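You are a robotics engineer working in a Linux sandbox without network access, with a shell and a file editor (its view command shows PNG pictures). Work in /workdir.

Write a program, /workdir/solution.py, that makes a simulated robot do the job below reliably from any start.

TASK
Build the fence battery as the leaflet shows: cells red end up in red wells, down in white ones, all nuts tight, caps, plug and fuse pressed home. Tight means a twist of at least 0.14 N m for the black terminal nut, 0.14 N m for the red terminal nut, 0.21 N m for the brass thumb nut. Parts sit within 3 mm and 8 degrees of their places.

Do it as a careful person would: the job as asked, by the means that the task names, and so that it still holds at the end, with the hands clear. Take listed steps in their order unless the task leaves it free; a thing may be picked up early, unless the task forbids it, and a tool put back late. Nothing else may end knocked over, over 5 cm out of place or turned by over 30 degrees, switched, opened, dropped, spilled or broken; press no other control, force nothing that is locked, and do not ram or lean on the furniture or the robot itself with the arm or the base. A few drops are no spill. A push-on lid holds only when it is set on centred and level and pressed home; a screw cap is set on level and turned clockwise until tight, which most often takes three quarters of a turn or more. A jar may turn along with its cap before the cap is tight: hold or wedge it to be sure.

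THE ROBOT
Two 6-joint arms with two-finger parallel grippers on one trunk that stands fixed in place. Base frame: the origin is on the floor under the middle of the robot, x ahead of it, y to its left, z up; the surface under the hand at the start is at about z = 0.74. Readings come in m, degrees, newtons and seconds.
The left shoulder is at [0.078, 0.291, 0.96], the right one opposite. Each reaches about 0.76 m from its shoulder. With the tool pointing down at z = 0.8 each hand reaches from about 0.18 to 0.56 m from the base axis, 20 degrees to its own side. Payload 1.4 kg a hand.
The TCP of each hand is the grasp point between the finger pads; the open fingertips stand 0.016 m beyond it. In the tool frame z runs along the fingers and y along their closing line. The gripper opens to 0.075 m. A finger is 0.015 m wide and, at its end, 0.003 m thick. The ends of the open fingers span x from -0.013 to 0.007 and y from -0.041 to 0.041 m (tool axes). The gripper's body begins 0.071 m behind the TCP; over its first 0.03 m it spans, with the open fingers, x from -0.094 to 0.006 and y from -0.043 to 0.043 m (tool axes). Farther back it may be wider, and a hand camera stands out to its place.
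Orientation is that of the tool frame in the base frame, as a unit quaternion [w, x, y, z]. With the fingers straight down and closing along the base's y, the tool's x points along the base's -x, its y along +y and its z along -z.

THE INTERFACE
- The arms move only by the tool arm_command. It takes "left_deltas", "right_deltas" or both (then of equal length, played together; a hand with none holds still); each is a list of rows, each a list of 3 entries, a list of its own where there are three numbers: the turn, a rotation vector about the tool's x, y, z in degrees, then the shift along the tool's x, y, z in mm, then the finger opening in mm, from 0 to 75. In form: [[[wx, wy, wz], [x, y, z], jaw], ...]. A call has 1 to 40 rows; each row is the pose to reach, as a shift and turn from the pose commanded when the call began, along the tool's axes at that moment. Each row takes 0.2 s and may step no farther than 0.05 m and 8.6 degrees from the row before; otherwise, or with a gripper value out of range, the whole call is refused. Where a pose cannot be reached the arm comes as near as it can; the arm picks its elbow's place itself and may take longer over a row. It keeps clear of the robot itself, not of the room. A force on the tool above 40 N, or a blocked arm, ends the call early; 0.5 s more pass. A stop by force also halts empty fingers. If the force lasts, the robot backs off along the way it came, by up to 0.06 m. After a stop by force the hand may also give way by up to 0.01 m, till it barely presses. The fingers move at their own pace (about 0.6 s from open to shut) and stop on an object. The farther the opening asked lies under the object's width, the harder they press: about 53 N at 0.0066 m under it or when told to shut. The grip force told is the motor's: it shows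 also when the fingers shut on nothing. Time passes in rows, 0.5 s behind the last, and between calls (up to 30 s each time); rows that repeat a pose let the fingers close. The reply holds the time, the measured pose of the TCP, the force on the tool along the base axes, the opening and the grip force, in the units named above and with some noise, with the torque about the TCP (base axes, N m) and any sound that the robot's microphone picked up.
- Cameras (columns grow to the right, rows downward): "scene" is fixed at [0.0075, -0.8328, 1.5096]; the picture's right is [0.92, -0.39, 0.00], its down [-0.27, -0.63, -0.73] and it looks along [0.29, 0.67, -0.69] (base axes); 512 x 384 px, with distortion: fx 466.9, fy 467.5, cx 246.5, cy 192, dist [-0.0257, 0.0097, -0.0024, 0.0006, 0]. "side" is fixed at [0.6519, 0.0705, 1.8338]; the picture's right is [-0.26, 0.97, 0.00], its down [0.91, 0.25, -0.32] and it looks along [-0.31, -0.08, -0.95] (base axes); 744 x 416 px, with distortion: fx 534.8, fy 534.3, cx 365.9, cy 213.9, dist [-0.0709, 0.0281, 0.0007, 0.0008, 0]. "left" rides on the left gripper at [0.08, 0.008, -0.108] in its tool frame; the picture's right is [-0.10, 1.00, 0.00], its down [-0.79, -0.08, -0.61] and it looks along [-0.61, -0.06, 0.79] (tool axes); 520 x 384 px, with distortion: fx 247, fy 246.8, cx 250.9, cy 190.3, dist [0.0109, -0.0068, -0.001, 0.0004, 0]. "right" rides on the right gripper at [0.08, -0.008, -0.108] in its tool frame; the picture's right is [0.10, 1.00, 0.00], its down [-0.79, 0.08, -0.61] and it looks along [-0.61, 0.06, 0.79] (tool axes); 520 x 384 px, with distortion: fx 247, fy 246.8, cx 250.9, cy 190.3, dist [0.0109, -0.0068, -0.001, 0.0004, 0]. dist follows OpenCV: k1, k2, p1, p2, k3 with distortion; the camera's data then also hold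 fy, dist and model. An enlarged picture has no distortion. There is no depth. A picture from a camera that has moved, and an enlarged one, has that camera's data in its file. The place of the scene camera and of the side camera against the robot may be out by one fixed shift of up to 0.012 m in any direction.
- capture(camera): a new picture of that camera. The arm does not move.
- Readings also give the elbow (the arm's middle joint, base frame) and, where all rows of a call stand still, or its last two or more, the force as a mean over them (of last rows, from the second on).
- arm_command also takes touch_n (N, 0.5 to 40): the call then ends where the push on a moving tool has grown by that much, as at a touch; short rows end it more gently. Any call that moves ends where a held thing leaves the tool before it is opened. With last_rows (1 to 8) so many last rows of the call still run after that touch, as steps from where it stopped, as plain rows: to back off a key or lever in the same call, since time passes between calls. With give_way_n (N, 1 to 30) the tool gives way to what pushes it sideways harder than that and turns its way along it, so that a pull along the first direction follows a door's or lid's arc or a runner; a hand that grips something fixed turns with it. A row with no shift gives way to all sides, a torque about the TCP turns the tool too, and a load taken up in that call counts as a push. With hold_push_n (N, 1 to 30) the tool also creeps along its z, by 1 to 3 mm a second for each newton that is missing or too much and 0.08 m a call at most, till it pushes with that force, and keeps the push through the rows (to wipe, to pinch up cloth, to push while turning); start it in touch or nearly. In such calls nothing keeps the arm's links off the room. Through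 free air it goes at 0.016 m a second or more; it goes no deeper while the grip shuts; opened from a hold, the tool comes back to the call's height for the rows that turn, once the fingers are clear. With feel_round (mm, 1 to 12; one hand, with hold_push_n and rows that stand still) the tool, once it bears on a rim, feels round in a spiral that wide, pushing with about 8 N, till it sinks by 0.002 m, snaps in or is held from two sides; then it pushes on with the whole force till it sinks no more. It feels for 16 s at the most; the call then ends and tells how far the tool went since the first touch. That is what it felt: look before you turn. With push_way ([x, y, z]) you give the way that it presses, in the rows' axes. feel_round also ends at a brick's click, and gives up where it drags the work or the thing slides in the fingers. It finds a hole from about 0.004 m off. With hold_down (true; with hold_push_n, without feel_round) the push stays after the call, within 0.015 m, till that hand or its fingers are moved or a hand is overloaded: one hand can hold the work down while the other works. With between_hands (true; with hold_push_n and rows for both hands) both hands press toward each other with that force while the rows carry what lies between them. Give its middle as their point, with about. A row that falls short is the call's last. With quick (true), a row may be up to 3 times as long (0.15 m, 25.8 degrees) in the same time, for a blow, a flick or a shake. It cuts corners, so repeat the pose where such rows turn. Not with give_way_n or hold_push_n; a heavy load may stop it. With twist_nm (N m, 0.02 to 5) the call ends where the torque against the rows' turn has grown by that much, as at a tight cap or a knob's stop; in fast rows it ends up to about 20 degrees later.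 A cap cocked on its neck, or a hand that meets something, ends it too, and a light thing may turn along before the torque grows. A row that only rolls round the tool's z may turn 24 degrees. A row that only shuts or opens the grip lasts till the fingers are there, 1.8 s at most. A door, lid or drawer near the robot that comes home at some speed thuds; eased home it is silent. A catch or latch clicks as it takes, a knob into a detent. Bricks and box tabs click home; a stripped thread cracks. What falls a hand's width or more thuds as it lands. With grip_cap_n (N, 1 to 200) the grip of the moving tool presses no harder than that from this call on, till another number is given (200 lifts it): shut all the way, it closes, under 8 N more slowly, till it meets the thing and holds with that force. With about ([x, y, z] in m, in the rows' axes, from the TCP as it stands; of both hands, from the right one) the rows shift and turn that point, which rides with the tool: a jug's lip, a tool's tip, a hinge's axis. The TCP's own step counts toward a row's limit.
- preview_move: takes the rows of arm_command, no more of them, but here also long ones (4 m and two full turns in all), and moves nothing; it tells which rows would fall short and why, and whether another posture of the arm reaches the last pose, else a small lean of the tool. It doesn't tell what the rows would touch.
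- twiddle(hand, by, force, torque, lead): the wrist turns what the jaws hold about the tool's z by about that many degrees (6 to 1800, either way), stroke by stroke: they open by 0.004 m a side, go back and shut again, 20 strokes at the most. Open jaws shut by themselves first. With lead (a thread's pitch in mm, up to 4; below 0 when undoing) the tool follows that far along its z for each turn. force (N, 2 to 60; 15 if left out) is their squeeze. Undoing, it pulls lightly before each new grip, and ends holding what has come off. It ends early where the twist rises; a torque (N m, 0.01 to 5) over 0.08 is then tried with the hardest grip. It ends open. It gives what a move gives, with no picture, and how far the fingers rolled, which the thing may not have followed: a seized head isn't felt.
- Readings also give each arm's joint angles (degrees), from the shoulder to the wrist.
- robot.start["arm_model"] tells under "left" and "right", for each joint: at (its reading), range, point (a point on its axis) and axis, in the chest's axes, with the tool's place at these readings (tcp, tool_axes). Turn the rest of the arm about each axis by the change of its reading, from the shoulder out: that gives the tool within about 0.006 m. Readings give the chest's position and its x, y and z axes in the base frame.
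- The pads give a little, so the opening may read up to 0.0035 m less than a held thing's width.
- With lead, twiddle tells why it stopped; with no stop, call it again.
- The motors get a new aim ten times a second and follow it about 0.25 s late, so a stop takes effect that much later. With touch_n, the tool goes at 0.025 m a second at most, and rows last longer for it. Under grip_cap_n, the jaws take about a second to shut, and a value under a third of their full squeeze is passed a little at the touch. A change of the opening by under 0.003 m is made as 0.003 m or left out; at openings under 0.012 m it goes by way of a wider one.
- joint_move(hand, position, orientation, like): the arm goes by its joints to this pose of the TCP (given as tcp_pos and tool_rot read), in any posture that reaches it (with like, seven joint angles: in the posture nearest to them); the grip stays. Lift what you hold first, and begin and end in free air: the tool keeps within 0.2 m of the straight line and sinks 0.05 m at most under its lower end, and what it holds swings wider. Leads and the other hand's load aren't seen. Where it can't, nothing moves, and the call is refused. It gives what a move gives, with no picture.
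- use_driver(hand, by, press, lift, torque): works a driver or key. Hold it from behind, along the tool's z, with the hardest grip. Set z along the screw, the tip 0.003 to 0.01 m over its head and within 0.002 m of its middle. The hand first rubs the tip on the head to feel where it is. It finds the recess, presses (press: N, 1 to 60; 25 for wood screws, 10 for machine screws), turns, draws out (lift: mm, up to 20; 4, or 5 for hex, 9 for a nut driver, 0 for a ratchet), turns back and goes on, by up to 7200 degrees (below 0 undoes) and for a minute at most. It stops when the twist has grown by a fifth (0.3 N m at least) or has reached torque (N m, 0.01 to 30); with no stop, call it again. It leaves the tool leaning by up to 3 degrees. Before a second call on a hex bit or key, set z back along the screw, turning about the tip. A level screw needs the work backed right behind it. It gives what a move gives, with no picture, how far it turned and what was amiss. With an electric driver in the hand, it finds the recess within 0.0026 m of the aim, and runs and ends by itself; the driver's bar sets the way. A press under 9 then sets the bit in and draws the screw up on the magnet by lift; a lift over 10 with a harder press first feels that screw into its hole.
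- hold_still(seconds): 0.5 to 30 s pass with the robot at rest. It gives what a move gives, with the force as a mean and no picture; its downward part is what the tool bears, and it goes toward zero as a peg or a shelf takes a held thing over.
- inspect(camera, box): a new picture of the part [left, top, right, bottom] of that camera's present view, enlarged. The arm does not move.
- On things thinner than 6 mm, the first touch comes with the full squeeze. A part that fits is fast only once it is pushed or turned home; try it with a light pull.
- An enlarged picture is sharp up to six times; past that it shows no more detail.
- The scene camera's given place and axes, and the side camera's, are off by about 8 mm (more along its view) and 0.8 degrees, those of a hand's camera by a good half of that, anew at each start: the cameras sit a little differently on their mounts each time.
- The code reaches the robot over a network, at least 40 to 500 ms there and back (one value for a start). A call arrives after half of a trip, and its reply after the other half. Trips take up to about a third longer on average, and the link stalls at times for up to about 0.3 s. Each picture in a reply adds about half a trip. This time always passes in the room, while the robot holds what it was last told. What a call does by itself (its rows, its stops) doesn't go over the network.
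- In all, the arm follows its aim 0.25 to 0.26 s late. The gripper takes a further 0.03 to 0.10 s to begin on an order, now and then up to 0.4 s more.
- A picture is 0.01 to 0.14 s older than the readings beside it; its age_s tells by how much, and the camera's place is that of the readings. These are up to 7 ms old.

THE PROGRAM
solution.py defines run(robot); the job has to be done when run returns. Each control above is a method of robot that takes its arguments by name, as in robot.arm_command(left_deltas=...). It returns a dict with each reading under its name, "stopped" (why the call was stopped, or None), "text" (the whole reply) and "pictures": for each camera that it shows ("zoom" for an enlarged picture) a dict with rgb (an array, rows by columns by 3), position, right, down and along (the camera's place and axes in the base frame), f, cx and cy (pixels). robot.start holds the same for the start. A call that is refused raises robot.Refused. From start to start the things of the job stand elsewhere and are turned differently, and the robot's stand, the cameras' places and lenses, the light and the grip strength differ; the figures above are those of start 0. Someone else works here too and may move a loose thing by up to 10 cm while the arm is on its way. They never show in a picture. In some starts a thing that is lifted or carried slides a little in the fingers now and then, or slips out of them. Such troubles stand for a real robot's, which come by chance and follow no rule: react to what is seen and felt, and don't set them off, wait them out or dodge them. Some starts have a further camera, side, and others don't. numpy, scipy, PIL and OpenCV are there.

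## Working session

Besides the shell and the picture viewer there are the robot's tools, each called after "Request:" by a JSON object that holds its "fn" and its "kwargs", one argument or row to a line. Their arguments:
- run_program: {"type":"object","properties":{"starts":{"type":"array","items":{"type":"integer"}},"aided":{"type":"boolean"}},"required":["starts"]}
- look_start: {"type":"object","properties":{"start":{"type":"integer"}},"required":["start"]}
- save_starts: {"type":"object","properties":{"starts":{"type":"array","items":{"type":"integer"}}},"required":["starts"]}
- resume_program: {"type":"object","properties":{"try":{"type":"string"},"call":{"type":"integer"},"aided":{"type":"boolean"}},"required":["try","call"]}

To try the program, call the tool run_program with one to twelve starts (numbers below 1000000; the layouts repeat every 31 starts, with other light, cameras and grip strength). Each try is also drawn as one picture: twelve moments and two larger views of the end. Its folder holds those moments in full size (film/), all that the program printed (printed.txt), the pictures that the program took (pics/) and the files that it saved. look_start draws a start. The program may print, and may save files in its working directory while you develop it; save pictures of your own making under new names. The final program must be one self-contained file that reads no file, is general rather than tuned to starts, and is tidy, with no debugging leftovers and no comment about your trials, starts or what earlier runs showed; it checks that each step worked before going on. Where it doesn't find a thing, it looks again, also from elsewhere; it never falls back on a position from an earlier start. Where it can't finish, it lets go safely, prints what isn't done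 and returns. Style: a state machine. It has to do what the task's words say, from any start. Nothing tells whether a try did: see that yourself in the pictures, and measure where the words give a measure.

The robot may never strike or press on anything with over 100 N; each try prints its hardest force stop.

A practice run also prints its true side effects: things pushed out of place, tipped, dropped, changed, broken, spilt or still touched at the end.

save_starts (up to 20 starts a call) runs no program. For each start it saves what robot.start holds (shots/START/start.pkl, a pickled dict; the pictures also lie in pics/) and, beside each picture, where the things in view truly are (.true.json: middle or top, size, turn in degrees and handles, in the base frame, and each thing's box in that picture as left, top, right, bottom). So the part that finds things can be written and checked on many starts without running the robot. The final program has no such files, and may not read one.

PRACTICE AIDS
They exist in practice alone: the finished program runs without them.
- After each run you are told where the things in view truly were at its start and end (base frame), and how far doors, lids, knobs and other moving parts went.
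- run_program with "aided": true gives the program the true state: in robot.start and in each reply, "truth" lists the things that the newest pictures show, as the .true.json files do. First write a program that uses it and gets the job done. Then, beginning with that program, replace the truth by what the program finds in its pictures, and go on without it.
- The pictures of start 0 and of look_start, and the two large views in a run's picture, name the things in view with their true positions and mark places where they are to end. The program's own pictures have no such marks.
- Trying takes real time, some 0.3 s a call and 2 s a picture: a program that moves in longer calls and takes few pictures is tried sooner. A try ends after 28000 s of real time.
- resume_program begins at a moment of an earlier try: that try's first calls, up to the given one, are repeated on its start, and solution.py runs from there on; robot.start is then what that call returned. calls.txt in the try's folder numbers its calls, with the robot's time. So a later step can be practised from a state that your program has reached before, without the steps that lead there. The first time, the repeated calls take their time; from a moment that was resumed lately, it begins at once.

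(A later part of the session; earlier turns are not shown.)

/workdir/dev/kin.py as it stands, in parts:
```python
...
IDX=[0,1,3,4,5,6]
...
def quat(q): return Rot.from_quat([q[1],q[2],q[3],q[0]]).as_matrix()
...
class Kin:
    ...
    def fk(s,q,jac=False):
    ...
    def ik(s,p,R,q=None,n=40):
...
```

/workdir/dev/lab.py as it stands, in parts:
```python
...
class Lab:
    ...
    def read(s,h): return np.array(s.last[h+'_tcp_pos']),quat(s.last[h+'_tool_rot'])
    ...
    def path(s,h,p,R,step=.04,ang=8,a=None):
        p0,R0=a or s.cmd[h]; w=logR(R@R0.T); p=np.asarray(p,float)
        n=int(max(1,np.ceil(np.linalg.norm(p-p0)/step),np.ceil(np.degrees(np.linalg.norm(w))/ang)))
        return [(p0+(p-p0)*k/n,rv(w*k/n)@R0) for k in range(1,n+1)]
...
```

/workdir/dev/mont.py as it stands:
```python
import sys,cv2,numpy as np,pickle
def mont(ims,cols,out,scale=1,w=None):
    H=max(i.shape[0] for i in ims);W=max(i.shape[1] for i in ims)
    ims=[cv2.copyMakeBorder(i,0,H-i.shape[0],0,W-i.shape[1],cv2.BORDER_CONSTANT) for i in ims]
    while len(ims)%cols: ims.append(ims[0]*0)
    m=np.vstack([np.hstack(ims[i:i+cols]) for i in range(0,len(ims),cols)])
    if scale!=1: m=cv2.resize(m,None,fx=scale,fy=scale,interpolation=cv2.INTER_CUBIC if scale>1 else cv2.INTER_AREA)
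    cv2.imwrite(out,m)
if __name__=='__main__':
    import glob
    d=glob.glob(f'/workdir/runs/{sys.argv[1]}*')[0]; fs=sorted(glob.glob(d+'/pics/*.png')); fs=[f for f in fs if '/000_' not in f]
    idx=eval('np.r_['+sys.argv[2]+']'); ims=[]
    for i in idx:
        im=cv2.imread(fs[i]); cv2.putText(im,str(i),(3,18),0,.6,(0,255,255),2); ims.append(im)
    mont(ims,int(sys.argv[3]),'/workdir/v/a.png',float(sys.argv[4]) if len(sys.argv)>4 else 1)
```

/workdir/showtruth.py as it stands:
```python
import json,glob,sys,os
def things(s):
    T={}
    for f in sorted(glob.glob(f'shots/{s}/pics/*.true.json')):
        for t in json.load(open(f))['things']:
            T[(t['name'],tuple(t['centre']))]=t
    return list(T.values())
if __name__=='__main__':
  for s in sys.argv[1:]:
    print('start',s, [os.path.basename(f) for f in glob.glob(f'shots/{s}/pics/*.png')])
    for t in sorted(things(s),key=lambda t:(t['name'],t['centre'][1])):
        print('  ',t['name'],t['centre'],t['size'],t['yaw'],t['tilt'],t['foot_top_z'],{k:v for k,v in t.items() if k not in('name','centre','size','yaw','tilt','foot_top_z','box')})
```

View /workdir/v/a.png

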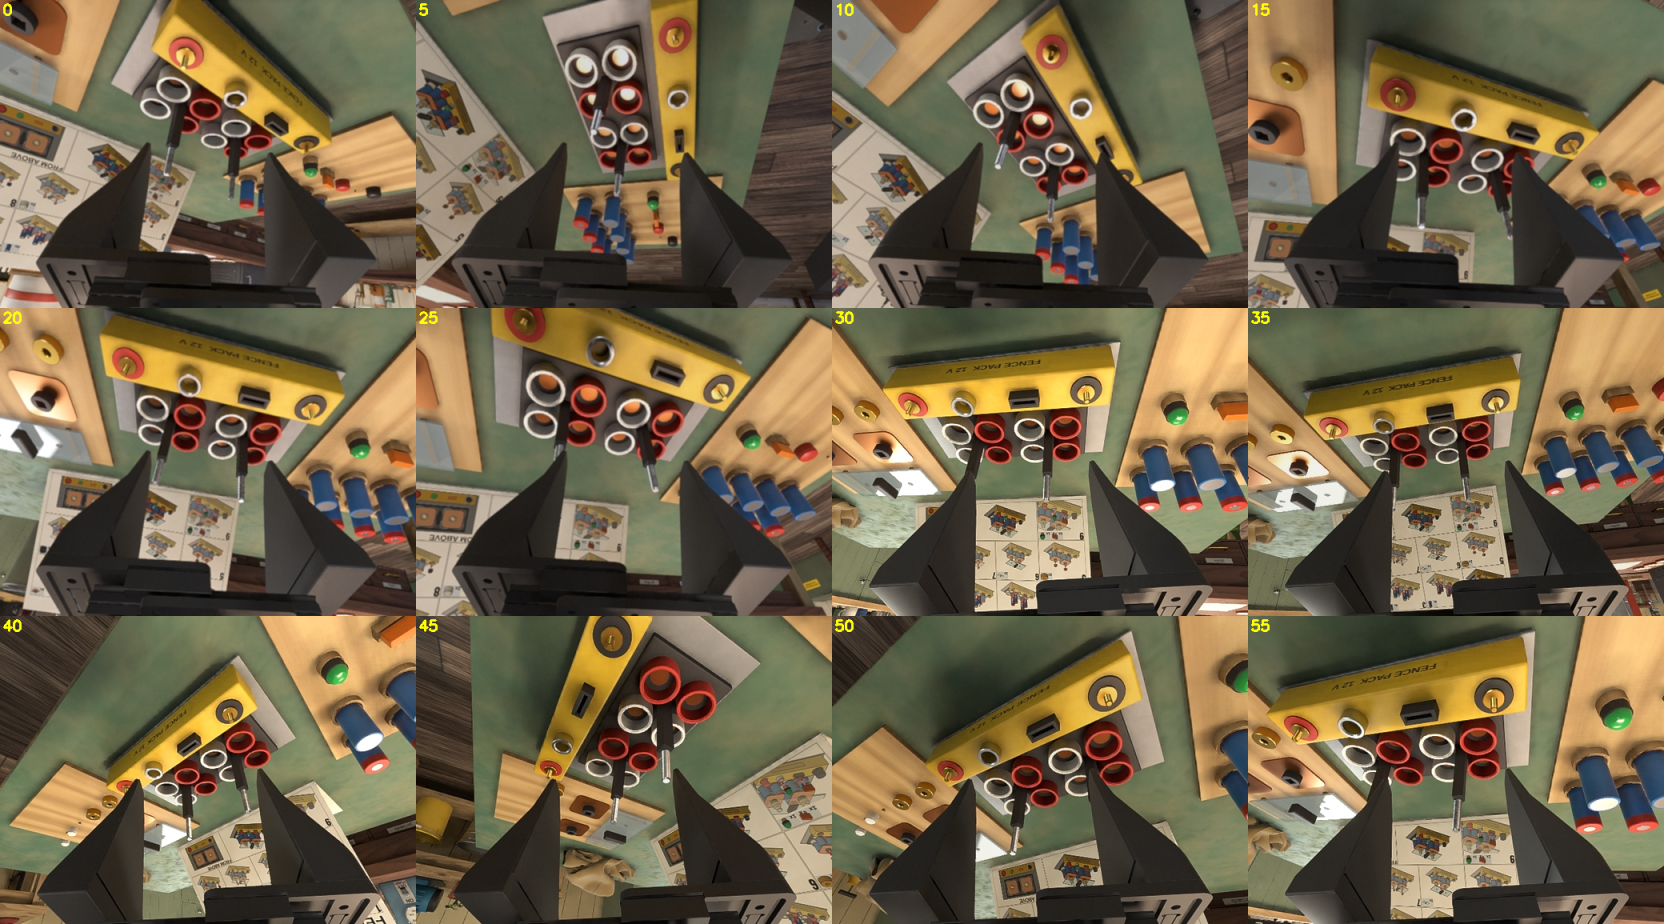

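```bash
cd /workdir
cat > dev/vis.py <<'E'
import numpy as np, cv2
from scipy.spatial.transform import Rotation as Rot
MM=1e-3
def rv(v): return Rot.from_rotvec(v).as_matrix()
def logR(R): return Rot.from_matrix(R).as_rotvec()
def T(p=(0,0,0),R=np.eye(3)):
    M=np.eye(4);M[:3,:3]=R;M[:3,3]=p;return M
def inv(M): return T(-M[:3,:3].T@M[:3,3],M[:3,:3].T)
def app(M,P): return P@M[:3,:3].T+M[:3,3]
def twist(x): return T(x[:3],rv(x[3:]))
COL=dict(yellow=(225,195,50),red=(200,50,45),white=(230,230,225),black=(55,52,52),steel=(160,155,155),blue=(55,105,180),brass=(175,135,45),copper=(190,105,50),
         green=(40,170,75),orange=(240,125,35),wood=(215,165,105),table=(105,135,105),glass=(165,180,185),finger=(65,65,68))
def cyl(r,z0,z1,col,x=0,y=0,hole=0,floor=None,edges='tsh'):
    return dict(kind='cyl',c=np.array([x,y])*MM,r=r*MM,z=(z0*MM,z1*MM),col=col,hole=hole*MM,floor=(z0-1 if floor is None else floor)*MM,edges=edges)
def box(hx,hy,z0,z1,col,x=0,y=0,hole=None,floor=None,edges='tsh'):
    return dict(kind='box',c=np.array([x,y])*MM,h=np.array([hx,hy])*MM,z=(z0*MM,z1*MM),col=col,hole=None if hole is None else np.array(hole)*MM,floor=(z0-1 if floor is None else floor)*MM,edges=edges)
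def slab(o,d,lo,hi):
    d=np.where(np.abs(d)<1e-9,1e-9,d); a=(lo-o)/d;b=(hi-o)/d
    return np.minimum(a,b),np.maximum(a,b)
def wall(s,o,D,size):
    q=o[:2]-s['c']
    if s['kind']=='cyl':
        a=(D[:,:2]**2).sum(1)+1e-12;b=D[:,:2]@q;disc=b*b-a*(q@q-size**2);w=np.sqrt(np.maximum(disc,0))
        return np.where(disc>0,(-b-w)/a,np.inf),(-b+w)/a
    a,b=slab(q,D[:,:2],-size,size); return a.max(1),b.min(1)
def cast(scene,eye,D):
    """first hit of rays: distance and nominal colour"""
    best=np.full(len(D),np.inf);col=np.full((len(D),3),np.nan)
    for pose,solids in scene:
        I=inv(pose);o=app(I,eye);d=D@I[:3,:3].T
        for s in solids:
            if s['kind']=='hull':
                den=d@s['eq'][:,:3].T;den=np.where(np.abs(den)<1e-9,1e-9,den);t=-(s['eq'][:,:3]@o+s['eq'][:,3])/den
                t0=np.where(den<0,t,-np.inf).max(1);t1=np.where(den>0,t,np.inf).min(1);shade=np.ones(len(D))
            else:
                a,b=wall(s,o,d,s['r'] if s['kind']=='cyl' else s['h']);za,zb=slab(o[2],d[:,2],*s['z'])
                t0=np.maximum(a,za);t1=np.minimum(b,zb);shade=np.where(za>a,1.,.75)
                if np.any(s['hole']):
                    a,b=wall(s,o,d,s['hole']);za,zb=slab(o[2],d[:,2],s['floor'],s['z'][1]+MM)
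                    h0=np.maximum(a,za);h1=np.minimum(b,zb);ins=(h0<=t0)&(t0<h1)
                    t0=np.where(ins,h1,t0);shade=np.where(ins,.5,shade)
            hit=(t0<t1)&(t0>0)&(t0<best)
            best[hit]=t0[hit];col[hit]=np.outer(shade[hit],COL[s['col']])
    return best,col
def outline(solids,eye,step):
    P=[];Tn=[];ID=[]
    def seg(a,b,k):
        a=np.array(a);b=np.array(b);L=np.linalg.norm(b-a);n=max(1,int(L/step));u=(np.arange(n)+.5)/n
        P.append(a+np.outer(u,b-a));Tn.append(np.tile((b-a)/L,(n,1)));ID.append(np.full(n,k))
    def loop(s,size,z,k):
        if s['kind']=='cyl':
            n=max(12,int(2*np.pi*size/step));a=np.arange(n)*2*np.pi/n;c,sn=np.cos(a),np.sin(a)
            P.append(np.c_[s['c'][0]+size*c,s['c'][1]+size*sn,np.full(n,z)]);Tn.append(np.c_[-sn,c,0*c]);ID.append(np.full(n,k))
        else:
            C=s['c']+size*np.array([[1,1],[-1,1],[-1,-1],[1,-1],[1,1]])
            for a,b in zip(C,C[1:]): seg([*a,z],[*b,z],k)
    for k,s in enumerate(solids):
        if s['kind']=='hull':
            for a,b in s.get('lines',()): seg(a,b,k)
            continue
        size=s['r'] if s['kind']=='cyl' else s['h'];e=s['edges']
        if 't' in e: loop(s,size,s['z'][1],k)
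        if 'b' in e: loop(s,size,s['z'][0],k)
        if 'h' in e and np.any(s['hole']): loop(s,s['hole'],s['z'][1],k)
        if 's' in e:
            if s['kind']=='cyl':
                q=eye[:2]-s['c'];d=np.linalg.norm(q)
                if d<=size*1.2: continue
                a=np.arctan2(q[1],q[0])+np.array([1,-1])*np.arccos(size/d);C=s['c']+size*np.c_[np.cos(a),np.sin(a)]
            else: C=s['c']+size*np.array([[1,1],[-1,1],[-1,-1],[1,-1]])
            for c in C: seg([*c,s['z'][0]],[*c,s['z'][1]],k)
    return np.vstack(P),np.vstack(Tn),np.concatenate(ID)
class View:
    def __init__(s,pic,pose=None):
        s.rgb=pic['rgb'];s.f=pic['f'];s.c=np.array([pic['cx'],pic['cy']])
        s.read=T(pic['position'],Rot.from_matrix(np.c_[pic['right'],pic['down'],pic['along']]).as_matrix())
        s.pose=s.read.copy() if pose is None else pose
        s.img=cv2.GaussianBlur(s.rgb.astype(np.float32),(0,0),.8)
    def px(s,P):
        Q=app(inv(s.pose),P);return s.c+s.f*Q[...,:2]/np.maximum(Q[...,2:],1e-3)
    def rays(s,uv):
        D=np.c_[(uv-s.c)/s.f,np.ones(len(uv))]@s.pose[:3,:3].T;return D/np.linalg.norm(D,axis=1)[:,None]
    def at(s,uv):
        uv=uv.astype(np.float32);return cv2.remap(s.img,uv[...,0],uv[...,1],cv2.INTER_LINEAR,borderMode=cv2.BORDER_REPLICATE)
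def samples(view,pose,solids,others,step):
    eye=view.pose[:3,3];P,Tn,ID=outline(solids,app(inv(pose),eye),step);W=app(pose,P)
    uv=view.px(W);t=view.px(app(pose,P+Tn*1e-4))-uv;n=np.c_[-t[:,1],t[:,0]];n/=np.linalg.norm(n,axis=1)[:,None]+1e-12
    h,w=view.rgb.shape[:2];ok=(uv>3).all(1)&(uv<[w-4,h-4]).all(1)&((W-eye)@view.pose[:3,2]>.02)
    P,Tn,ID,W,uv,n=[a[ok] for a in(P,Tn,ID,W,uv,n)];N=len(P)
    d,c=cast([(pose,solids)]+others,eye,view.rays(np.vstack([uv+n*.3,uv-n*.3,uv+n*2.5,uv-n*2.5])));d=d.reshape(4,N);c=c.reshape(4,N,3)
    L=np.linalg.norm(W-eye,axis=1);c=np.nan_to_num(c,nan=110.)
    e=c[0]-c[1];ok=(np.maximum(d[0],d[1])>L-1.5*MM)&(d[:2].min(0)>L-4*MM)&(np.linalg.norm(e,axis=1)>45)&(np.abs(c[:2]-c[2:]).sum((0,2))<1)
    e=e/(np.linalg.norm(e,axis=1)[:,None]+1e-9)
    return dict(P=P[ok],T=Tn[ok],id=ID[ok],uv=uv[ok],n=n[ok],e=e[ok])
def response(view,S,reach):
    o=np.arange(-reach-1,reach+1.01,.5);I=view.at(S['uv'][:,None]+S['n'][:,None]*o[None,:,None])
    g=(I[:,4:]-I[:,:-4])/((I[:,4:]+I[:,:-4]).mean(2,keepdims=True)+60)
    return o[2:-2],np.maximum((g*S['e'][:,None]).sum(2),0)
def jac(view,pose,S):
    J=np.empty((len(S['P']),6))
    for k in range(6):
        J[:,k]=((view.px(app(pose@twist(np.eye(6)[k]*1e-5),S['P']))-S['uv'])*S['n']).sum(1)/1e-5
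    return J
def peaks(o,R):
    m=R[:,1:-1];a=R[:,:-2];b=R[:,2:];pk=(m>a)&(m>=b)&(m>.03)
    pos=o[1:-1]+.25*(a-b)/np.minimum(a+b-2*m,-1e-6)*pk
    return pos,np.where(pk,np.minimum(m,.25)/.25*np.minimum(m/(m.max(1,keepdims=True)+1e-6)+.3,1),0)
def fit(view,pose,solids,others,sig,reach=(12,5,3),step=3*MM,centre=None):
    """move pose (part frame twist, prior sig) so that its edges meet the picture's"""
    x0=np.zeros(6);Pinv=np.diag(1/np.asarray(sig,float)**2);start=pose
    for r in reach:
        S=samples(view,pose,solids,others,step)
        if len(S['P'])<8: return pose,0.,S
        o,R=response(view,S,r+1);pos,wt=peaks(o,R);J=jac(view,pose,S);x=np.zeros(6)
        for s in np.geomspace(r*.6,max(.5,r*.15),8):
            w=wt*np.exp(-.5*((pos-(J@x)[:,None])/s)**2);tot=w.sum(1);m=(w*pos).sum(1)/(tot+1e-9);u=tot/(tot+.15)/(s*s+.3)
            H=(J.T*u)@J;x=np.linalg.solve(H+Pinv,(J.T*u)@m-Pinv@x0)
        pose=pose@twist(x);d=inv(start)@pose;x0=np.r_[d[:3,3],logR(d[:3,:3])]
    S['m']=m;S['res']=m-J@x;S['w']=tot/(tot+.15);S['H']=H;S['J']=J
    return pose,float(np.mean(S['w'])),S
def shift(view,pose,solids,others,reach,step=4*MM,stride=2):
    """best shift of the outline in the picture"""
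    S=samples(view,pose,solids,others,step)
    if len(S['P'])<8: return np.zeros(2),0
    g=np.arange(-reach,reach+1,stride);G=np.stack(np.meshgrid(g,g),-1).reshape(-1,2)
    a=view.at(S['uv'][:,None]+G+S['n'][:,None]*stride);b=view.at(S['uv'][:,None]+G-S['n'][:,None]*stride)
    r=np.clip((((a-b)/((a+b).mean(2,keepdims=True)+60))*S['e'][:,None]).sum(2),-.1,.25).mean(0)
    return G[r.argmax()],r.max()/.25
def draw(view,S,z=2,key='w'):
    im=cv2.resize(view.rgb[...,::-1],None,fx=z,fy=z,interpolation=cv2.INTER_CUBIC)
    for S in S if isinstance(S,list) else [S]:
        uv=S['uv']+S['n']*(S['m']-S['res'])[:,None] if 'm' in S else S['uv']
        for i,p in enumerate(uv):
            cv2.circle(im,tuple(np.round(((p+.5)*z-.5)*16).astype(int)),14,(0,255,0) if 'w' not in S or S['w'][i]>.5 else (255,0,255),-1,cv2.LINE_AA,4)
    return im
E
cat > dev/hfit.py <<'E'
import sys; sys.path[:0]=['/workdir','/workdir/dev']
from vis import *; import pickle; from mont import mont
from scipy.spatial import ConvexHull
from kin import quat
np.set_printoptions(precision=2,suppress=True,linewidth=200)
PAR=dict(wx0=2,wx1=50,wy0=28,wy1=76,wr=21,wh=17.5,wz=34,bz=4,tz=12,tx=26,thx=52,thy=105,rx=-62,rhx=21,rhy=125,rz=46,ty=99,tr=16,tdz=2,sy=34,sr=13,sh=9,sz=60,fy=34,fhx=8,fhy=16,fz=60,ph=6,pz=98,pr=4,ptz=131)
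def holder(p):
    p=type('P',(),p);S=[box(85,135,0,p.bz,'steel',edges='t'),box(p.thx,p.thy,p.bz,p.tz,'black',x=p.tx,edges='t'),box(p.rhx,p.rhy,p.bz,p.rz,'yellow',x=p.rx)]
    for x in(p.wx0,p.wx1):
        for y,c in((p.wy1,'red'),(p.wy0,'white'),(-p.wy0,'red'),(-p.wy1,'white')): S.append(cyl(p.wr,p.tz,p.wz,c,x,y,hole=p.wh))
    for sg,c in((1,'black'),(-1,'red')):
        S.append(cyl(p.tr,p.rz,p.rz+p.tdz,c,p.rx,sg*p.ty,edges='tb'));S.append(cyl(3,p.rz,p.rz+18,'brass',p.rx,sg*p.ty,edges=''))
        X,Y=(p.wx0+p.wx1)/2,sg*(p.wy0+p.wy1)/2
        S.append(box(p.ph,p.ph,p.tz,p.pz,'black',X,Y));S.append(cyl(p.pr,p.pz,p.ptz,'steel',X,Y))
    S.append(cyl(p.sr,p.rz,p.sz,'steel',p.rx,-p.sy,hole=p.sh,edges='th'));S.append(box(p.fhx,p.fhy,p.rz,p.fz,'black',p.rx,p.fy,edges='tsb'))
    return S
def fingers(op,pad=3):
    S=[]
    for sg in(1,-1):
        V=[(x,sg*(op/2+y),z) for x,y,z in[(7+pad,-pad,16+pad),(-13-pad,-pad,16+pad),(7+pad,3+pad,16+pad),(-13-pad,3+pad,16+pad),(7+pad,-pad,-75),(-94,-pad,-75),(7+pad,32+pad,-75),(-94,32,-75)]]
        S.append(dict(kind='hull',eq=ConvexHull(np.array(V)*MM).equations,col='finger'))
    S.append(box(55,90,-200,-62,'finger',x=-45,edges=''))
    return S
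TABLE=(T(),[box(3000,3000,700,740,'table',edges='')])
def toolpose(pic): h=pic['cam'];return T(pic['read'][h+'_tcp_pos'],quat(pic['read'][h+'_tool_rot']))
def load(run):
    D=pickle.load(open(f'/workdir/runs/{run}/data.pkl','rb'));t=[t for t in D['start']['truth'] if t['name']=='cell holder'][0]
    return D,T([*t['centre'][:2],.74],rv([0,0,np.radians(t['yaw']+90)]))
def locate(pic,H,M,pose=None):
    v=View(pic,pose);ct=inv(v.read)@toolpose(pic);F=fingers(75,6)
    oth=lambda:[TABLE,(v.pose@ct,F)]
    if pose is None:
        for reach,st in((54,3),(12,2)):
            g,sc=shift(v,H,M,oth(),reach,stride=st); v.pose=v.pose@T(R=rv([g[1]/v.f,-g[0]/v.f,0]))
    for reach in (((14,),(8,),(5,),(3,)) if pose is None else ((4,),(3,))):
        P,q,S=fit(v,H,M,oth(),[.02]*3+[.05]*3,reach); v.pose=H@inv(P)@v.pose
    return v,q,S
if __name__=='__main__':
    D,H=load('009_start3');M=holder(PAR);ims=[]
    for i in range(0,60,5):
        v,q,S=locate(D['pics'][i],H,M);d=inv(v.read)@v.pose;print(i,round(q,2),len(S['P']),d[:3,3]*1000,np.degrees(logR(d[:3,:3])));ims.append(draw(v,S))
    mont([ims[i][:560] for i in(1,4,5,9)],2,'/workdir/v/a.png',.9)
E
time python3 dev/hfit.py
```

```text
0 0.51 637 [-17.03  -3.63  -5.32] [ 2.75  1.54 -0.17]
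5 0.49 738 [-8.51 -3.62 -5.03] [1.21 1.76 1.01]
10 0.52 703 [-12.24  -0.68  -4.7 ] [2.46 1.61 0.52]
15 0.52 648 [-14.06   5.21  -3.47] [ 3.47  0.03 -0.67]
20 0.56 783 [-14.16   3.7   -2.1 ] [ 3.24 -0.11 -1.94]
25 0.56 871 [-12.79   3.54  -3.94] [ 3.02 -0.31 -0.76]
30 0.61 660 [ 9.07  0.81 -4.61] [ 4.53  2.65 -2.2 ]
35 0.63 580 [ 9.78 -1.81 -2.67] [ 4.4   2.69 -1.24]
40 0.61 390 [  6.57 -11.69  -8.15] [ 3.49  0.58 -3.52]
45 0.54 677 [ -3.56  -9.19 -15.87] [ 1.95  1.15 -5.03]
50 0.6 713 [ 6.84 -3.05 -9.36] [ 4.26  1.73 -3.67]
55 0.57 768 [ 7.   -2.35 -5.76] [ 4.31  2.21 -2.54]
real	0m2.812s
user	0m2.722s
sys	0m0.273s
```

View /workdir/v/a.png

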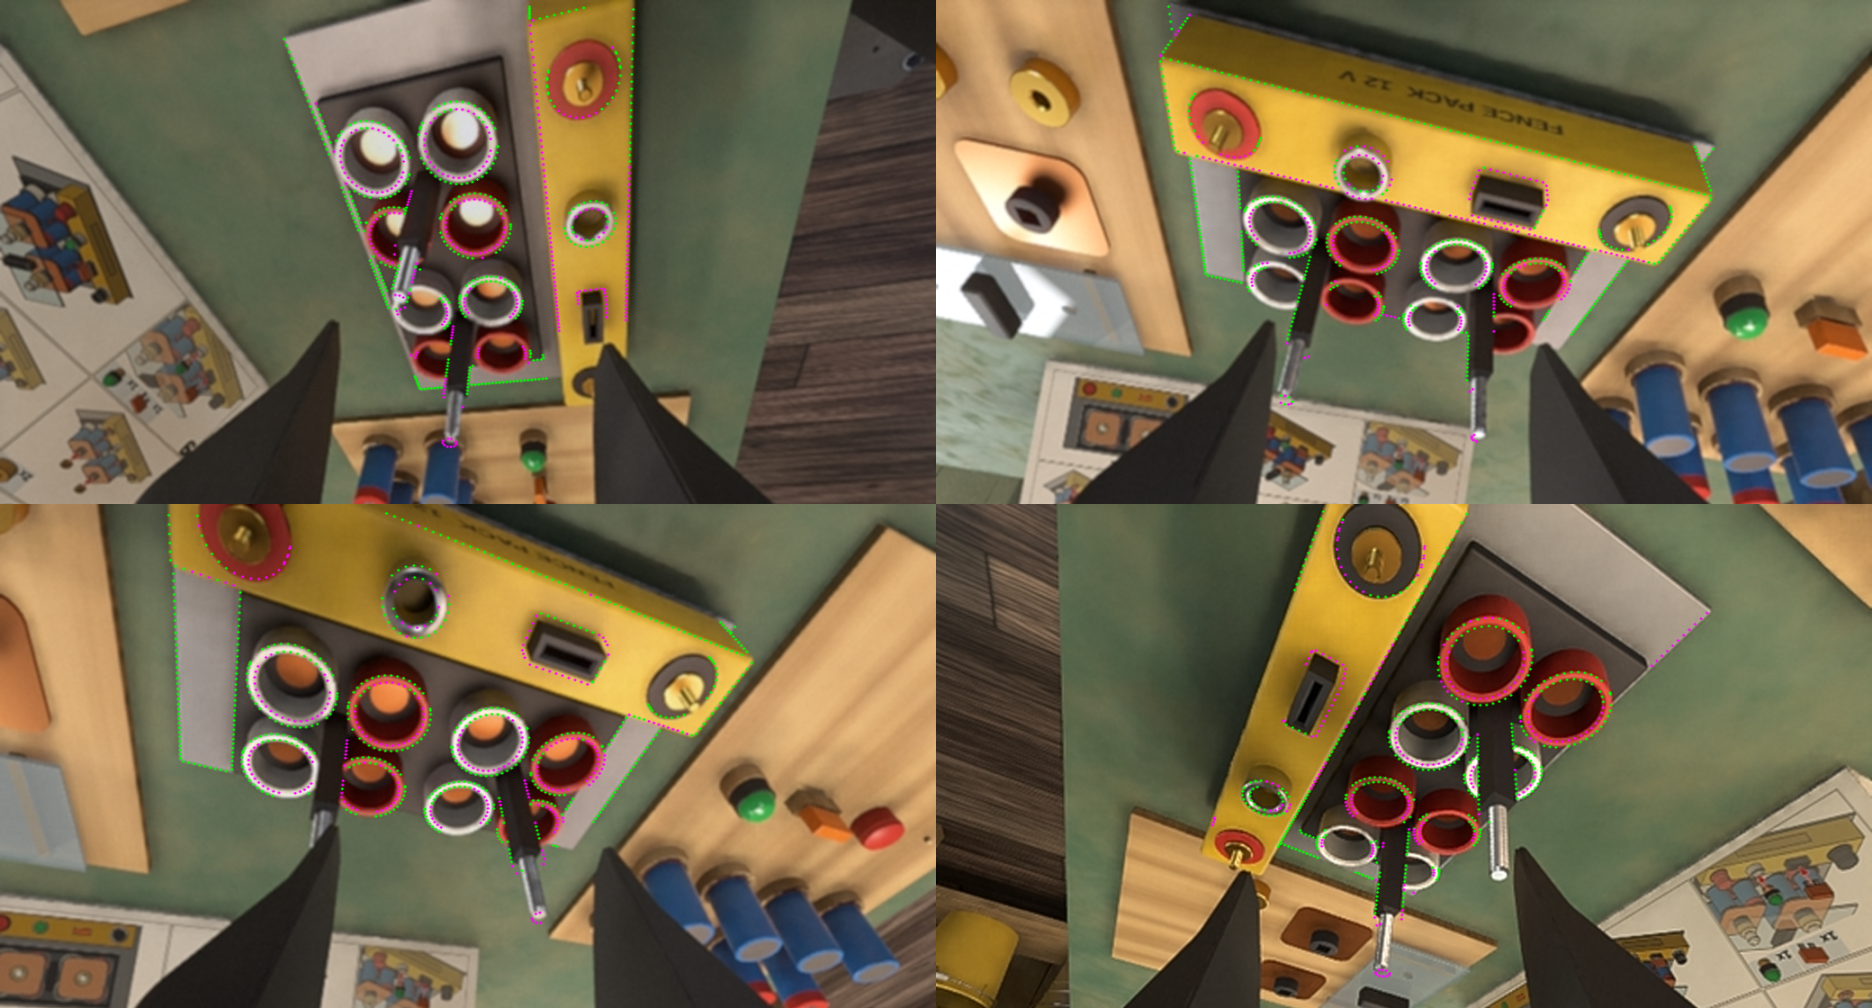

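```bash
cd /workdir; cat > dev/ba.py <<'E'
from hfit import *
def pjac(view,pose,S,make,par,keys):
    M=make(par);U=[]
    for k,s in enumerate(M):
        m=S['id']==k
        if not m.any(): U.append(None);continue
        size=s['r'] if s['kind']=='cyl' else s['h'];q=S['P'][m,:2]-s['c'];u=q/size
        hole=(np.linalg.norm(u,axis=1) if s['kind']=='cyl' else np.abs(u).max(1))<.995
        if hole.any(): u[hole]=q[hole]/s['hole']
        U.append((m,u,hole,(S['P'][m,2]-s['z'][0])/(s['z'][1]-s['z'][0])))
    J=np.zeros((len(S['P']),len(keys)));uv0=view.px(app(pose,S['P']))
    for j,key in enumerate(keys):
        M2=make({**par,key:par[key]+.01});P=S['P'].copy()
        for s,u in zip(M2,U):
            if u is None: continue
            m,u,hole,v=u;size=s['r'] if s['kind']=='cyl' else s['h']
            q=u*size
            if hole.any(): q[hole]=u[hole]*s['hole']
            P[m]=np.c_[q+s['c'],s['z'][0]+v*(s['z'][1]-s['z'][0])]
        J[:,j]=((view.px(app(pose,P))-uv0)*S['n']).sum(1)/.01
    return J
if __name__=='__main__':
    items=[]
    for run in('009_start3','009_start0'):
        D,H=load(run)
        for pic in D['pics']: items.append([pic,H,None])
    par=dict(PAR);par.update(rhx=20,fhx=6.5,fhy=15,ptz=131)
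    keys=[k for k in par if k not in('wy1','bz')]
    for it in range(9):
        M=holder(par);A=np.eye(len(keys))*.5;b=np.zeros(len(keys));Q=[]
        for x in items[it%2::2] if it<7 else items:
            pic,H,pose=x;v,q,S=locate(pic,H,M,pose);x[2]=v.pose;Q.append(q)
            if q<.4: x[2]=None;continue
            ct=inv(v.read)@toolpose(pic);S=samples(v,H,M,[TABLE,(v.pose@ct,fingers(75,6))],3e-3)
            o,R=response(v,S,6);pos,wt=peaks(o,R);s=[2.5,2.5,2,1.5,1.2,1,.8,.7,.7][it];w=wt*np.exp(-.5*(pos/s)**2);tot=w.sum(1);m=(w*pos).sum(1)/(tot+1e-9);u=tot/(tot+.15)
            J=jac(v,H,S);K=pjac(v,H,S,holder,par,keys);Hi=np.linalg.inv((J.T*u)@J);C=(J.T*u)@K
            A+=(K.T*u)@K-C.T@Hi@C;b+=(K.T*u)@m-C.T@Hi@((J.T*u)@m)
        d=np.linalg.solve(A,b)
        for k,x in zip(keys,d): par[k]+=x*1.2
        print(it,np.mean(Q).round(3),np.min(Q).round(2),np.abs(d).max().round(2))
    print({k:round(float(v),2) for k,v in par.items()});pickle.dump((par,[x[2] for x in items]),open('/workdir/dev/ba.pkl','wb'))
    M=holder(par);ims=[]
    for i in(25,45,70,100):
        v,q,S=locate(*items[i][:2],M,items[i][2]);ims.append(draw(v,S)[:560])
    mont(ims,2,'/workdir/v/a.png',.9)
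E
time python3 dev/ba.py
```

```text
0 0.505 0.31 2.44
1 0.723 0.66 3.62
2 0.732 0.63 1.07
3 0.738 0.67 0.52
4 0.738 0.63 0.23
5 0.742 0.67 0.27
6 0.738 0.63 0.24
7 0.741 0.64 0.15
8 0.741 0.64 0.03
{'wx0': 2.07, 'wx1': 49.94, 'wy0': 28.09, 'wy1': 76.0, 'wr': 21.02, 'wh': 15.77, 'wz': 32.92, 'bz': 4.0, 'tz': 12.22, 'tx': 25.97, 'thx': 51.92, 'thy': 104.95, 'rx': -62.1, 'rhx': 21.89, 'rhy': 124.51, 'rz': 47.01, 'ty': 98.25, 'tr': 15.52, 'tdz': 3.65, 'sy': 34.21, 'sr': 12.52, 'sh': 8.03, 'sz': 61.21, 'fy': 34.05, 'fhx': 5.43, 'fhy': 15.11, 'fz': 62.03, 'ph': 5.72, 'pz': 90.34, 'pr': 3.83, 'ptz': 128.82}
real	1m2.991s
user	1m2.598s
sys	0m1.286s
```

View /workdir/v/a.png

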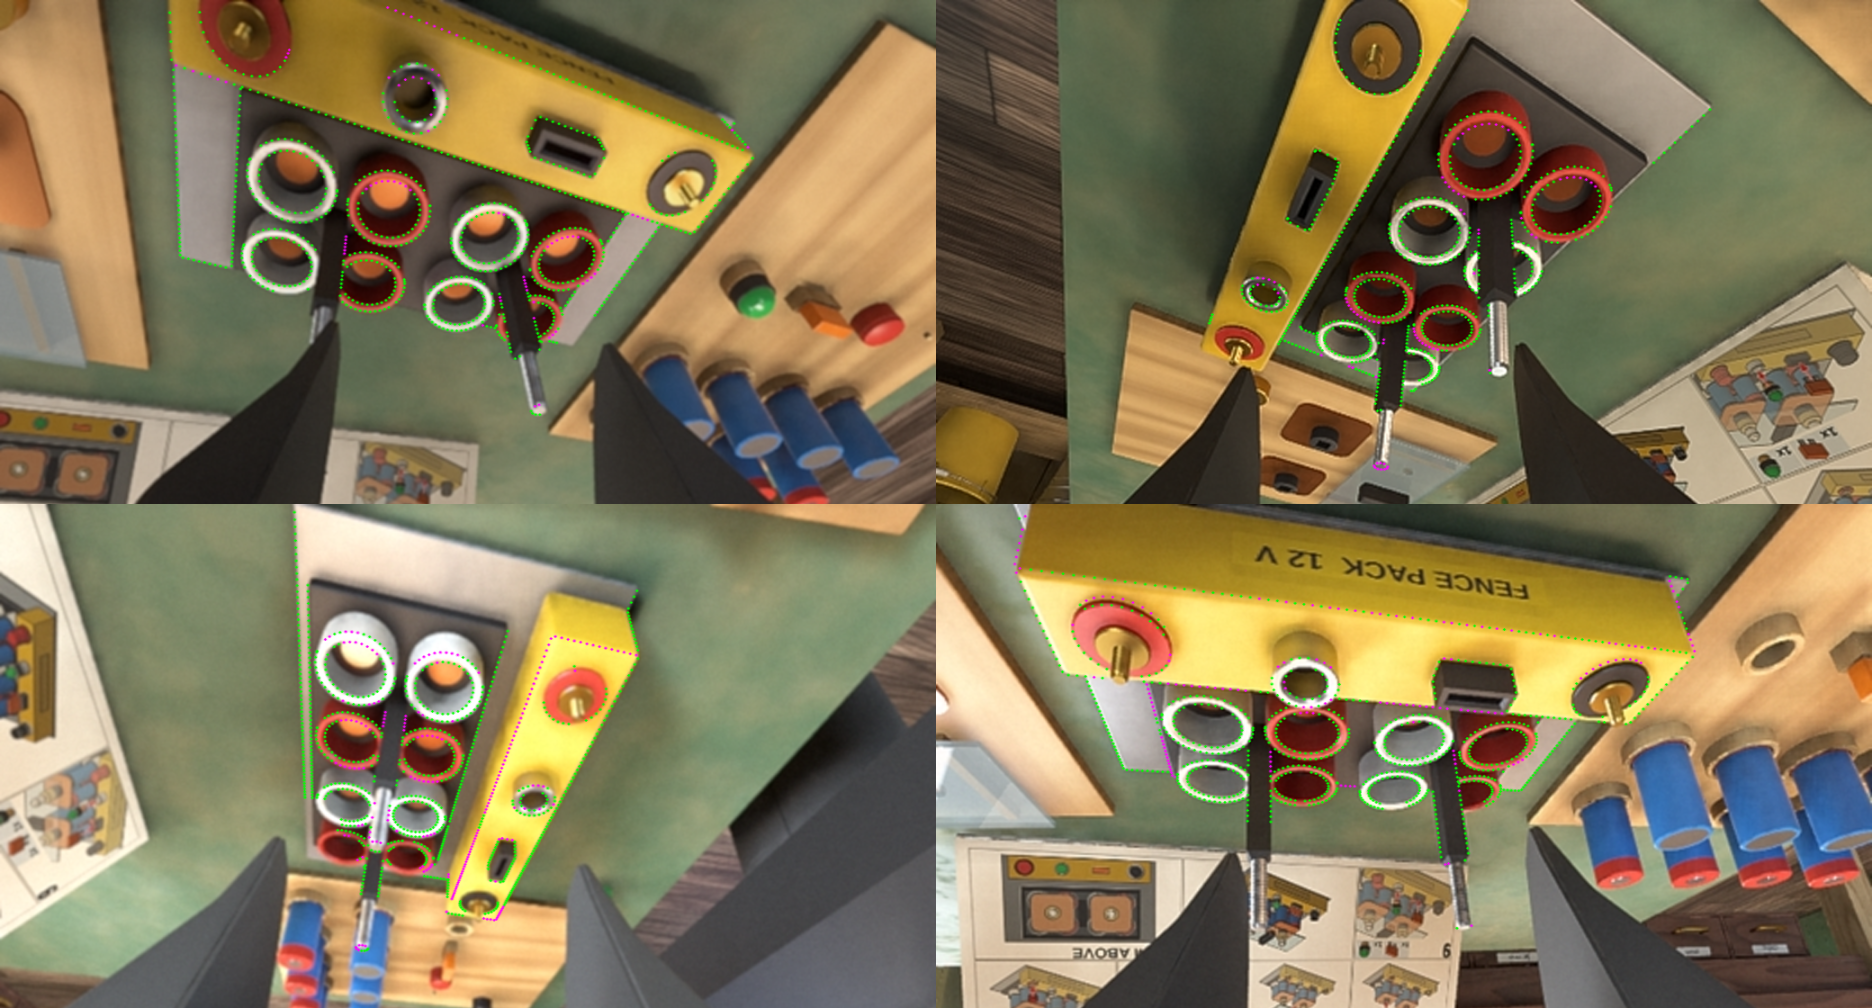

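```bash
cd /workdir; cat > dev/err.py <<'E'
from ba import *
from kin import Kin,IDX
from scipy.optimize import least_squares
par,poses=pickle.load(open('/workdir/dev/ba.pkl','rb'))
def vec(M): return np.r_[M[:3,3]*1000,np.degrees(logR(M[:3,:3]))]
n=0
for run in('009_start3','009_start0'):
    D,H=load(run)
    for hi,h in enumerate(('right','left')):
        k=Kin(D['start'],h);pics=D['pics'][hi*30:hi*30+30];C=poses[n:n+30];n+=30
        mount=[inv(toolpose(p))@View(p).read for p in pics];m=T(np.mean([x[:3,3] for x in mount],0),Rot.from_matrix([x[:3,:3] for x in mount]).mean().as_matrix())
        Q=[];Tool=[];Fr=[]
        for p in pics:
            t=View(p).read@inv(m);Tool.append(t);q=k.ik(t[:3,3],t[:3,:3],np.radians(np.array(p['read'][h+'_joint angles'])[IDX]))[0];Q.append(q)
            Fr.append(k.ik(*p['cmd'],q)[0]-q)
        Q=np.array(Q);Fr=np.array(Fr)
        E=np.array([vec(inv(t)@c@inv(m)) for t,c in zip(Tool,C)]);print(run,h,'mount',m[:3,3]*1000,'tool-frame err mean',E.mean(0),'sd',E.std(0))
        def grav(q):
            p,R,J=k.fk(q,True);com=R@[-.045,0,-.12]
            g=J.T@np.r_[0,0,-1,np.cross(com,[0,0,-1])];return g
        G=np.array([grav(q) for q in Q])
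        def res(x,use):
            r=[]
            for q,g,c,f in zip(Q,G,C,Fr):
                dq=x[:6]+x[16:22]*g*use[0]+x[22:28]*np.sign(f)*use[1]+x[28:34]*(q-Q.mean(0))*use[2]
                t=T(*k.fk(q+dq))@twist(x[6:12]);W=T(H[:3,3]+x[12:15],rv([0,0,x[15]])@H[:3,:3])
                r.append(vec(inv(t)@W@inv(H)@c@inv(m))*[1,1,1,4,4,4])
            return np.r_[np.ravel(r),x[:6]/.1,x[6:12]/.03,x[12:16]/[.001,.001,.002,.005],x[16:]/.2]
        for use in((0,0,0),(1,0,0),(1,1,0),(1,1,1)):
            s=least_squares(res,np.zeros(34),args=(use,),loss='soft_l1',max_nfev=8);x=s.x;r=s.fun[:180].reshape(30,6)/[1,1,1,4,4,4]
            print('  ',use,'rms',r.std(0),'dq',np.degrees(x[:6]),'mnt',x[6:9]*1000,np.degrees(x[9:12]),'H',x[12:15]*1000)
        print('      g',np.degrees(x[16:22]),'bl',np.degrees(x[22:28]),'sc',x[28:34]*100)
E
time python3 dev/err.py
```

```text
009_start3 right mount [  79.59   -7.49 -108.07] tool-frame err mean [  4.71 -13.35  -0.     0.61   2.76  -0.78] sd [2.88 3.93 1.79 1.52 0.53 0.6 ]
   (0, 0, 0) rms [0.99 1.43 1.51 0.91 0.38 0.39] dq [-0.07  0.37  0.48  0.5   0.06 -0.19] mnt [-0.12 -6.74 -2.15] [ 0.08  0.3  -0.17] H [-1.17  5.1  -1.61]
   (1, 0, 0) rms [0.97 1.4  1.55 0.88 0.37 0.38] dq [-0.07  0.35  0.47  0.49  0.06 -0.18] mnt [-0.2  -6.72 -2.33] [ 0.08  0.3  -0.17] H [-1.24  5.07 -1.82]
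   (1, 1, 0) rms [0.87 0.61 1.18 0.84 0.36 0.38] dq [-0.08  0.35  0.46  0.48  0.06 -0.18] mnt [-0.06 -6.36 -2.32] [ 0.07  0.29 -0.16] H [-1.11  5.18 -1.69]
   (1, 1, 1) rms [0.76 0.58 1.1  0.84 0.37 0.35] dq [-0.07  0.35  0.46  0.47  0.06 -0.18] mnt [-0.09 -6.34 -2.27] [ 0.07  0.29 -0.16] H [-1.09  5.22 -1.71]
      g [-0.    0.13  0.13  0.02 -0.    0.  ] bl [-0.13 -0.08  0.06 -0.02  0.07 -0.1 ] sc [-0.02 -0.1   0.16 -0.04  0.01 -0.12]
009_start3 left mount [  79.67    7.86 -107.71] tool-frame err mean [14.07  9.7   1.85  0.11  3.26 -3.74] sd [6.19 6.72 3.51 2.32 1.23 0.87]
   (0, 0, 0) rms [2.43 2.22 2.21 0.97 0.76 0.32] dq [-0.94  0.65  0.94  1.02 -0.39  0.79] mnt [ 0.59 -0.39 -1.33] [ 0.15  0.58 -0.78] H [  0.45 -10.52  -2.6 ]
   (1, 0, 0) rms [2.42 2.29 2.32 0.91 0.75 0.3 ] dq [-0.94  0.63  0.91  1.01 -0.4   0.79] mnt [ 0.68 -0.29 -1.69] [ 0.16  0.58 -0.78] H [  0.42 -10.5   -2.99]
   (1, 1, 0) rms [2.98 2.32 2.05 0.96 0.81 0.46] dq [-0.94  0.61  0.88  0.95 -0.32  0.73] mnt [ 0.83 -1.74 -2.16] [ 0.13  0.55 -0.72] H [ -0.02 -11.44  -2.15]
   (1, 1, 1) rms [3.14 2.34 1.79 0.98 0.79 0.45] dq [-0.94  0.61  0.86  0.94 -0.31  0.72] mnt [ 1.   -1.82 -2.18] [ 0.13  0.55 -0.72] H [ -0.12 -11.59  -2.22]
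      g [ 0.    0.24  0.25  0.04 -0.    0.  ] bl [-0.33 -0.03  0.06 -0.05  0.11 -0.02] sc [-0.17 -0.24  0.21  0.06  0.13 -0.09]
009_start0 right mount [  79.8    -7.36 -108.19] tool-frame err mean [ 0.41 14.02  5.61 -1.87 -2.85  3.09] sd [4.38 2.5  2.59 2.17 1.31 0.83]
   (0, 0, 0) rms [1.84 1.64 2.32 1.37 0.85 0.54] dq [-0.04 -0.42 -0.55 -0.67 -0.27  0.48] mnt [-0.38  7.34  4.44] [-0.29 -0.42  0.46] H [ 7.49 -6.91  7.05]
   (1, 0, 0) rms [1.85 1.68 2.35 1.33 0.83 0.53] dq [-0.04 -0.42 -0.54 -0.66 -0.27  0.48] mnt [-0.27  7.34  4.6 ] [-0.29 -0.42  0.46] H [ 7.57 -6.86  7.22]
   (1, 1, 0) rms [1.62 1.88 2.17 1.31 0.81 0.59] dq [-0.04 -0.42 -0.54 -0.66 -0.27  0.48] mnt [-0.4   7.45  4.58] [-0.29 -0.42  0.46] H [ 7.57 -6.84  7.31]
   (1, 1, 1) rms [1.57 1.87 2.04 1.31 0.81 0.6 ] dq [-0.04 -0.43 -0.54 -0.67 -0.27  0.48] mnt [-0.39  7.48  4.54] [-0.29 -0.43  0.46] H [ 7.58 -6.81  7.34]
      g [ 0.   -0.12 -0.15 -0.02  0.   -0.  ] bl [ 0.09  0.06 -0.04  0.02 -0.06 -0.01] sc [ 0.11  0.15 -0.14 -0.   -0.03 -0.02]
009_start0 left mount [  79.58    7.93 -107.72] tool-frame err mean [-3.07  5.8  10.84 -1.16  1.29  2.47] sd [2.84 1.92 1.5  0.99 0.68 0.43]
   (0, 0, 0) rms [1.05 0.98 1.16 0.5  0.41 0.25] dq [ 0.04  0.35  0.35  0.32  0.19 -0.27] mnt [-5.68  1.28  4.88] [-0.18  0.18  0.26] H [-2.59 -1.52  1.83]
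   (1, 0, 0) rms [1.04 0.97 1.18 0.47 0.4  0.24] dq [ 0.04  0.33  0.34  0.31  0.2  -0.27] mnt [-5.73  1.31  4.69] [-0.18  0.17  0.26] H [-2.65 -1.51  1.59]
   (1, 1, 0) rms [0.79 0.6  0.93 0.49 0.4  0.3 ] dq [ 0.04  0.32  0.32  0.29  0.18 -0.25] mnt [-5.4   0.96  4.38] [-0.17  0.17  0.25] H [-2.5  -1.09  1.69]
   (1, 1, 1) rms [0.77 0.58 0.93 0.49 0.39 0.3 ] dq [ 0.04  0.32  0.32  0.29  0.18 -0.25] mnt [-5.4   0.96  4.37] [-0.17  0.17  0.24] H [-2.48 -1.08  1.67]
      g [-0.    0.12  0.09  0.01 -0.   -0.  ] bl [-0.19 -0.04  0.05  0.    0.01  0.01] sc [-0.08 -0.03  0.06 -0.01  0.04 -0.02]
real	0m11.905s
user	0m11.781s
sys	0m0.280s
```

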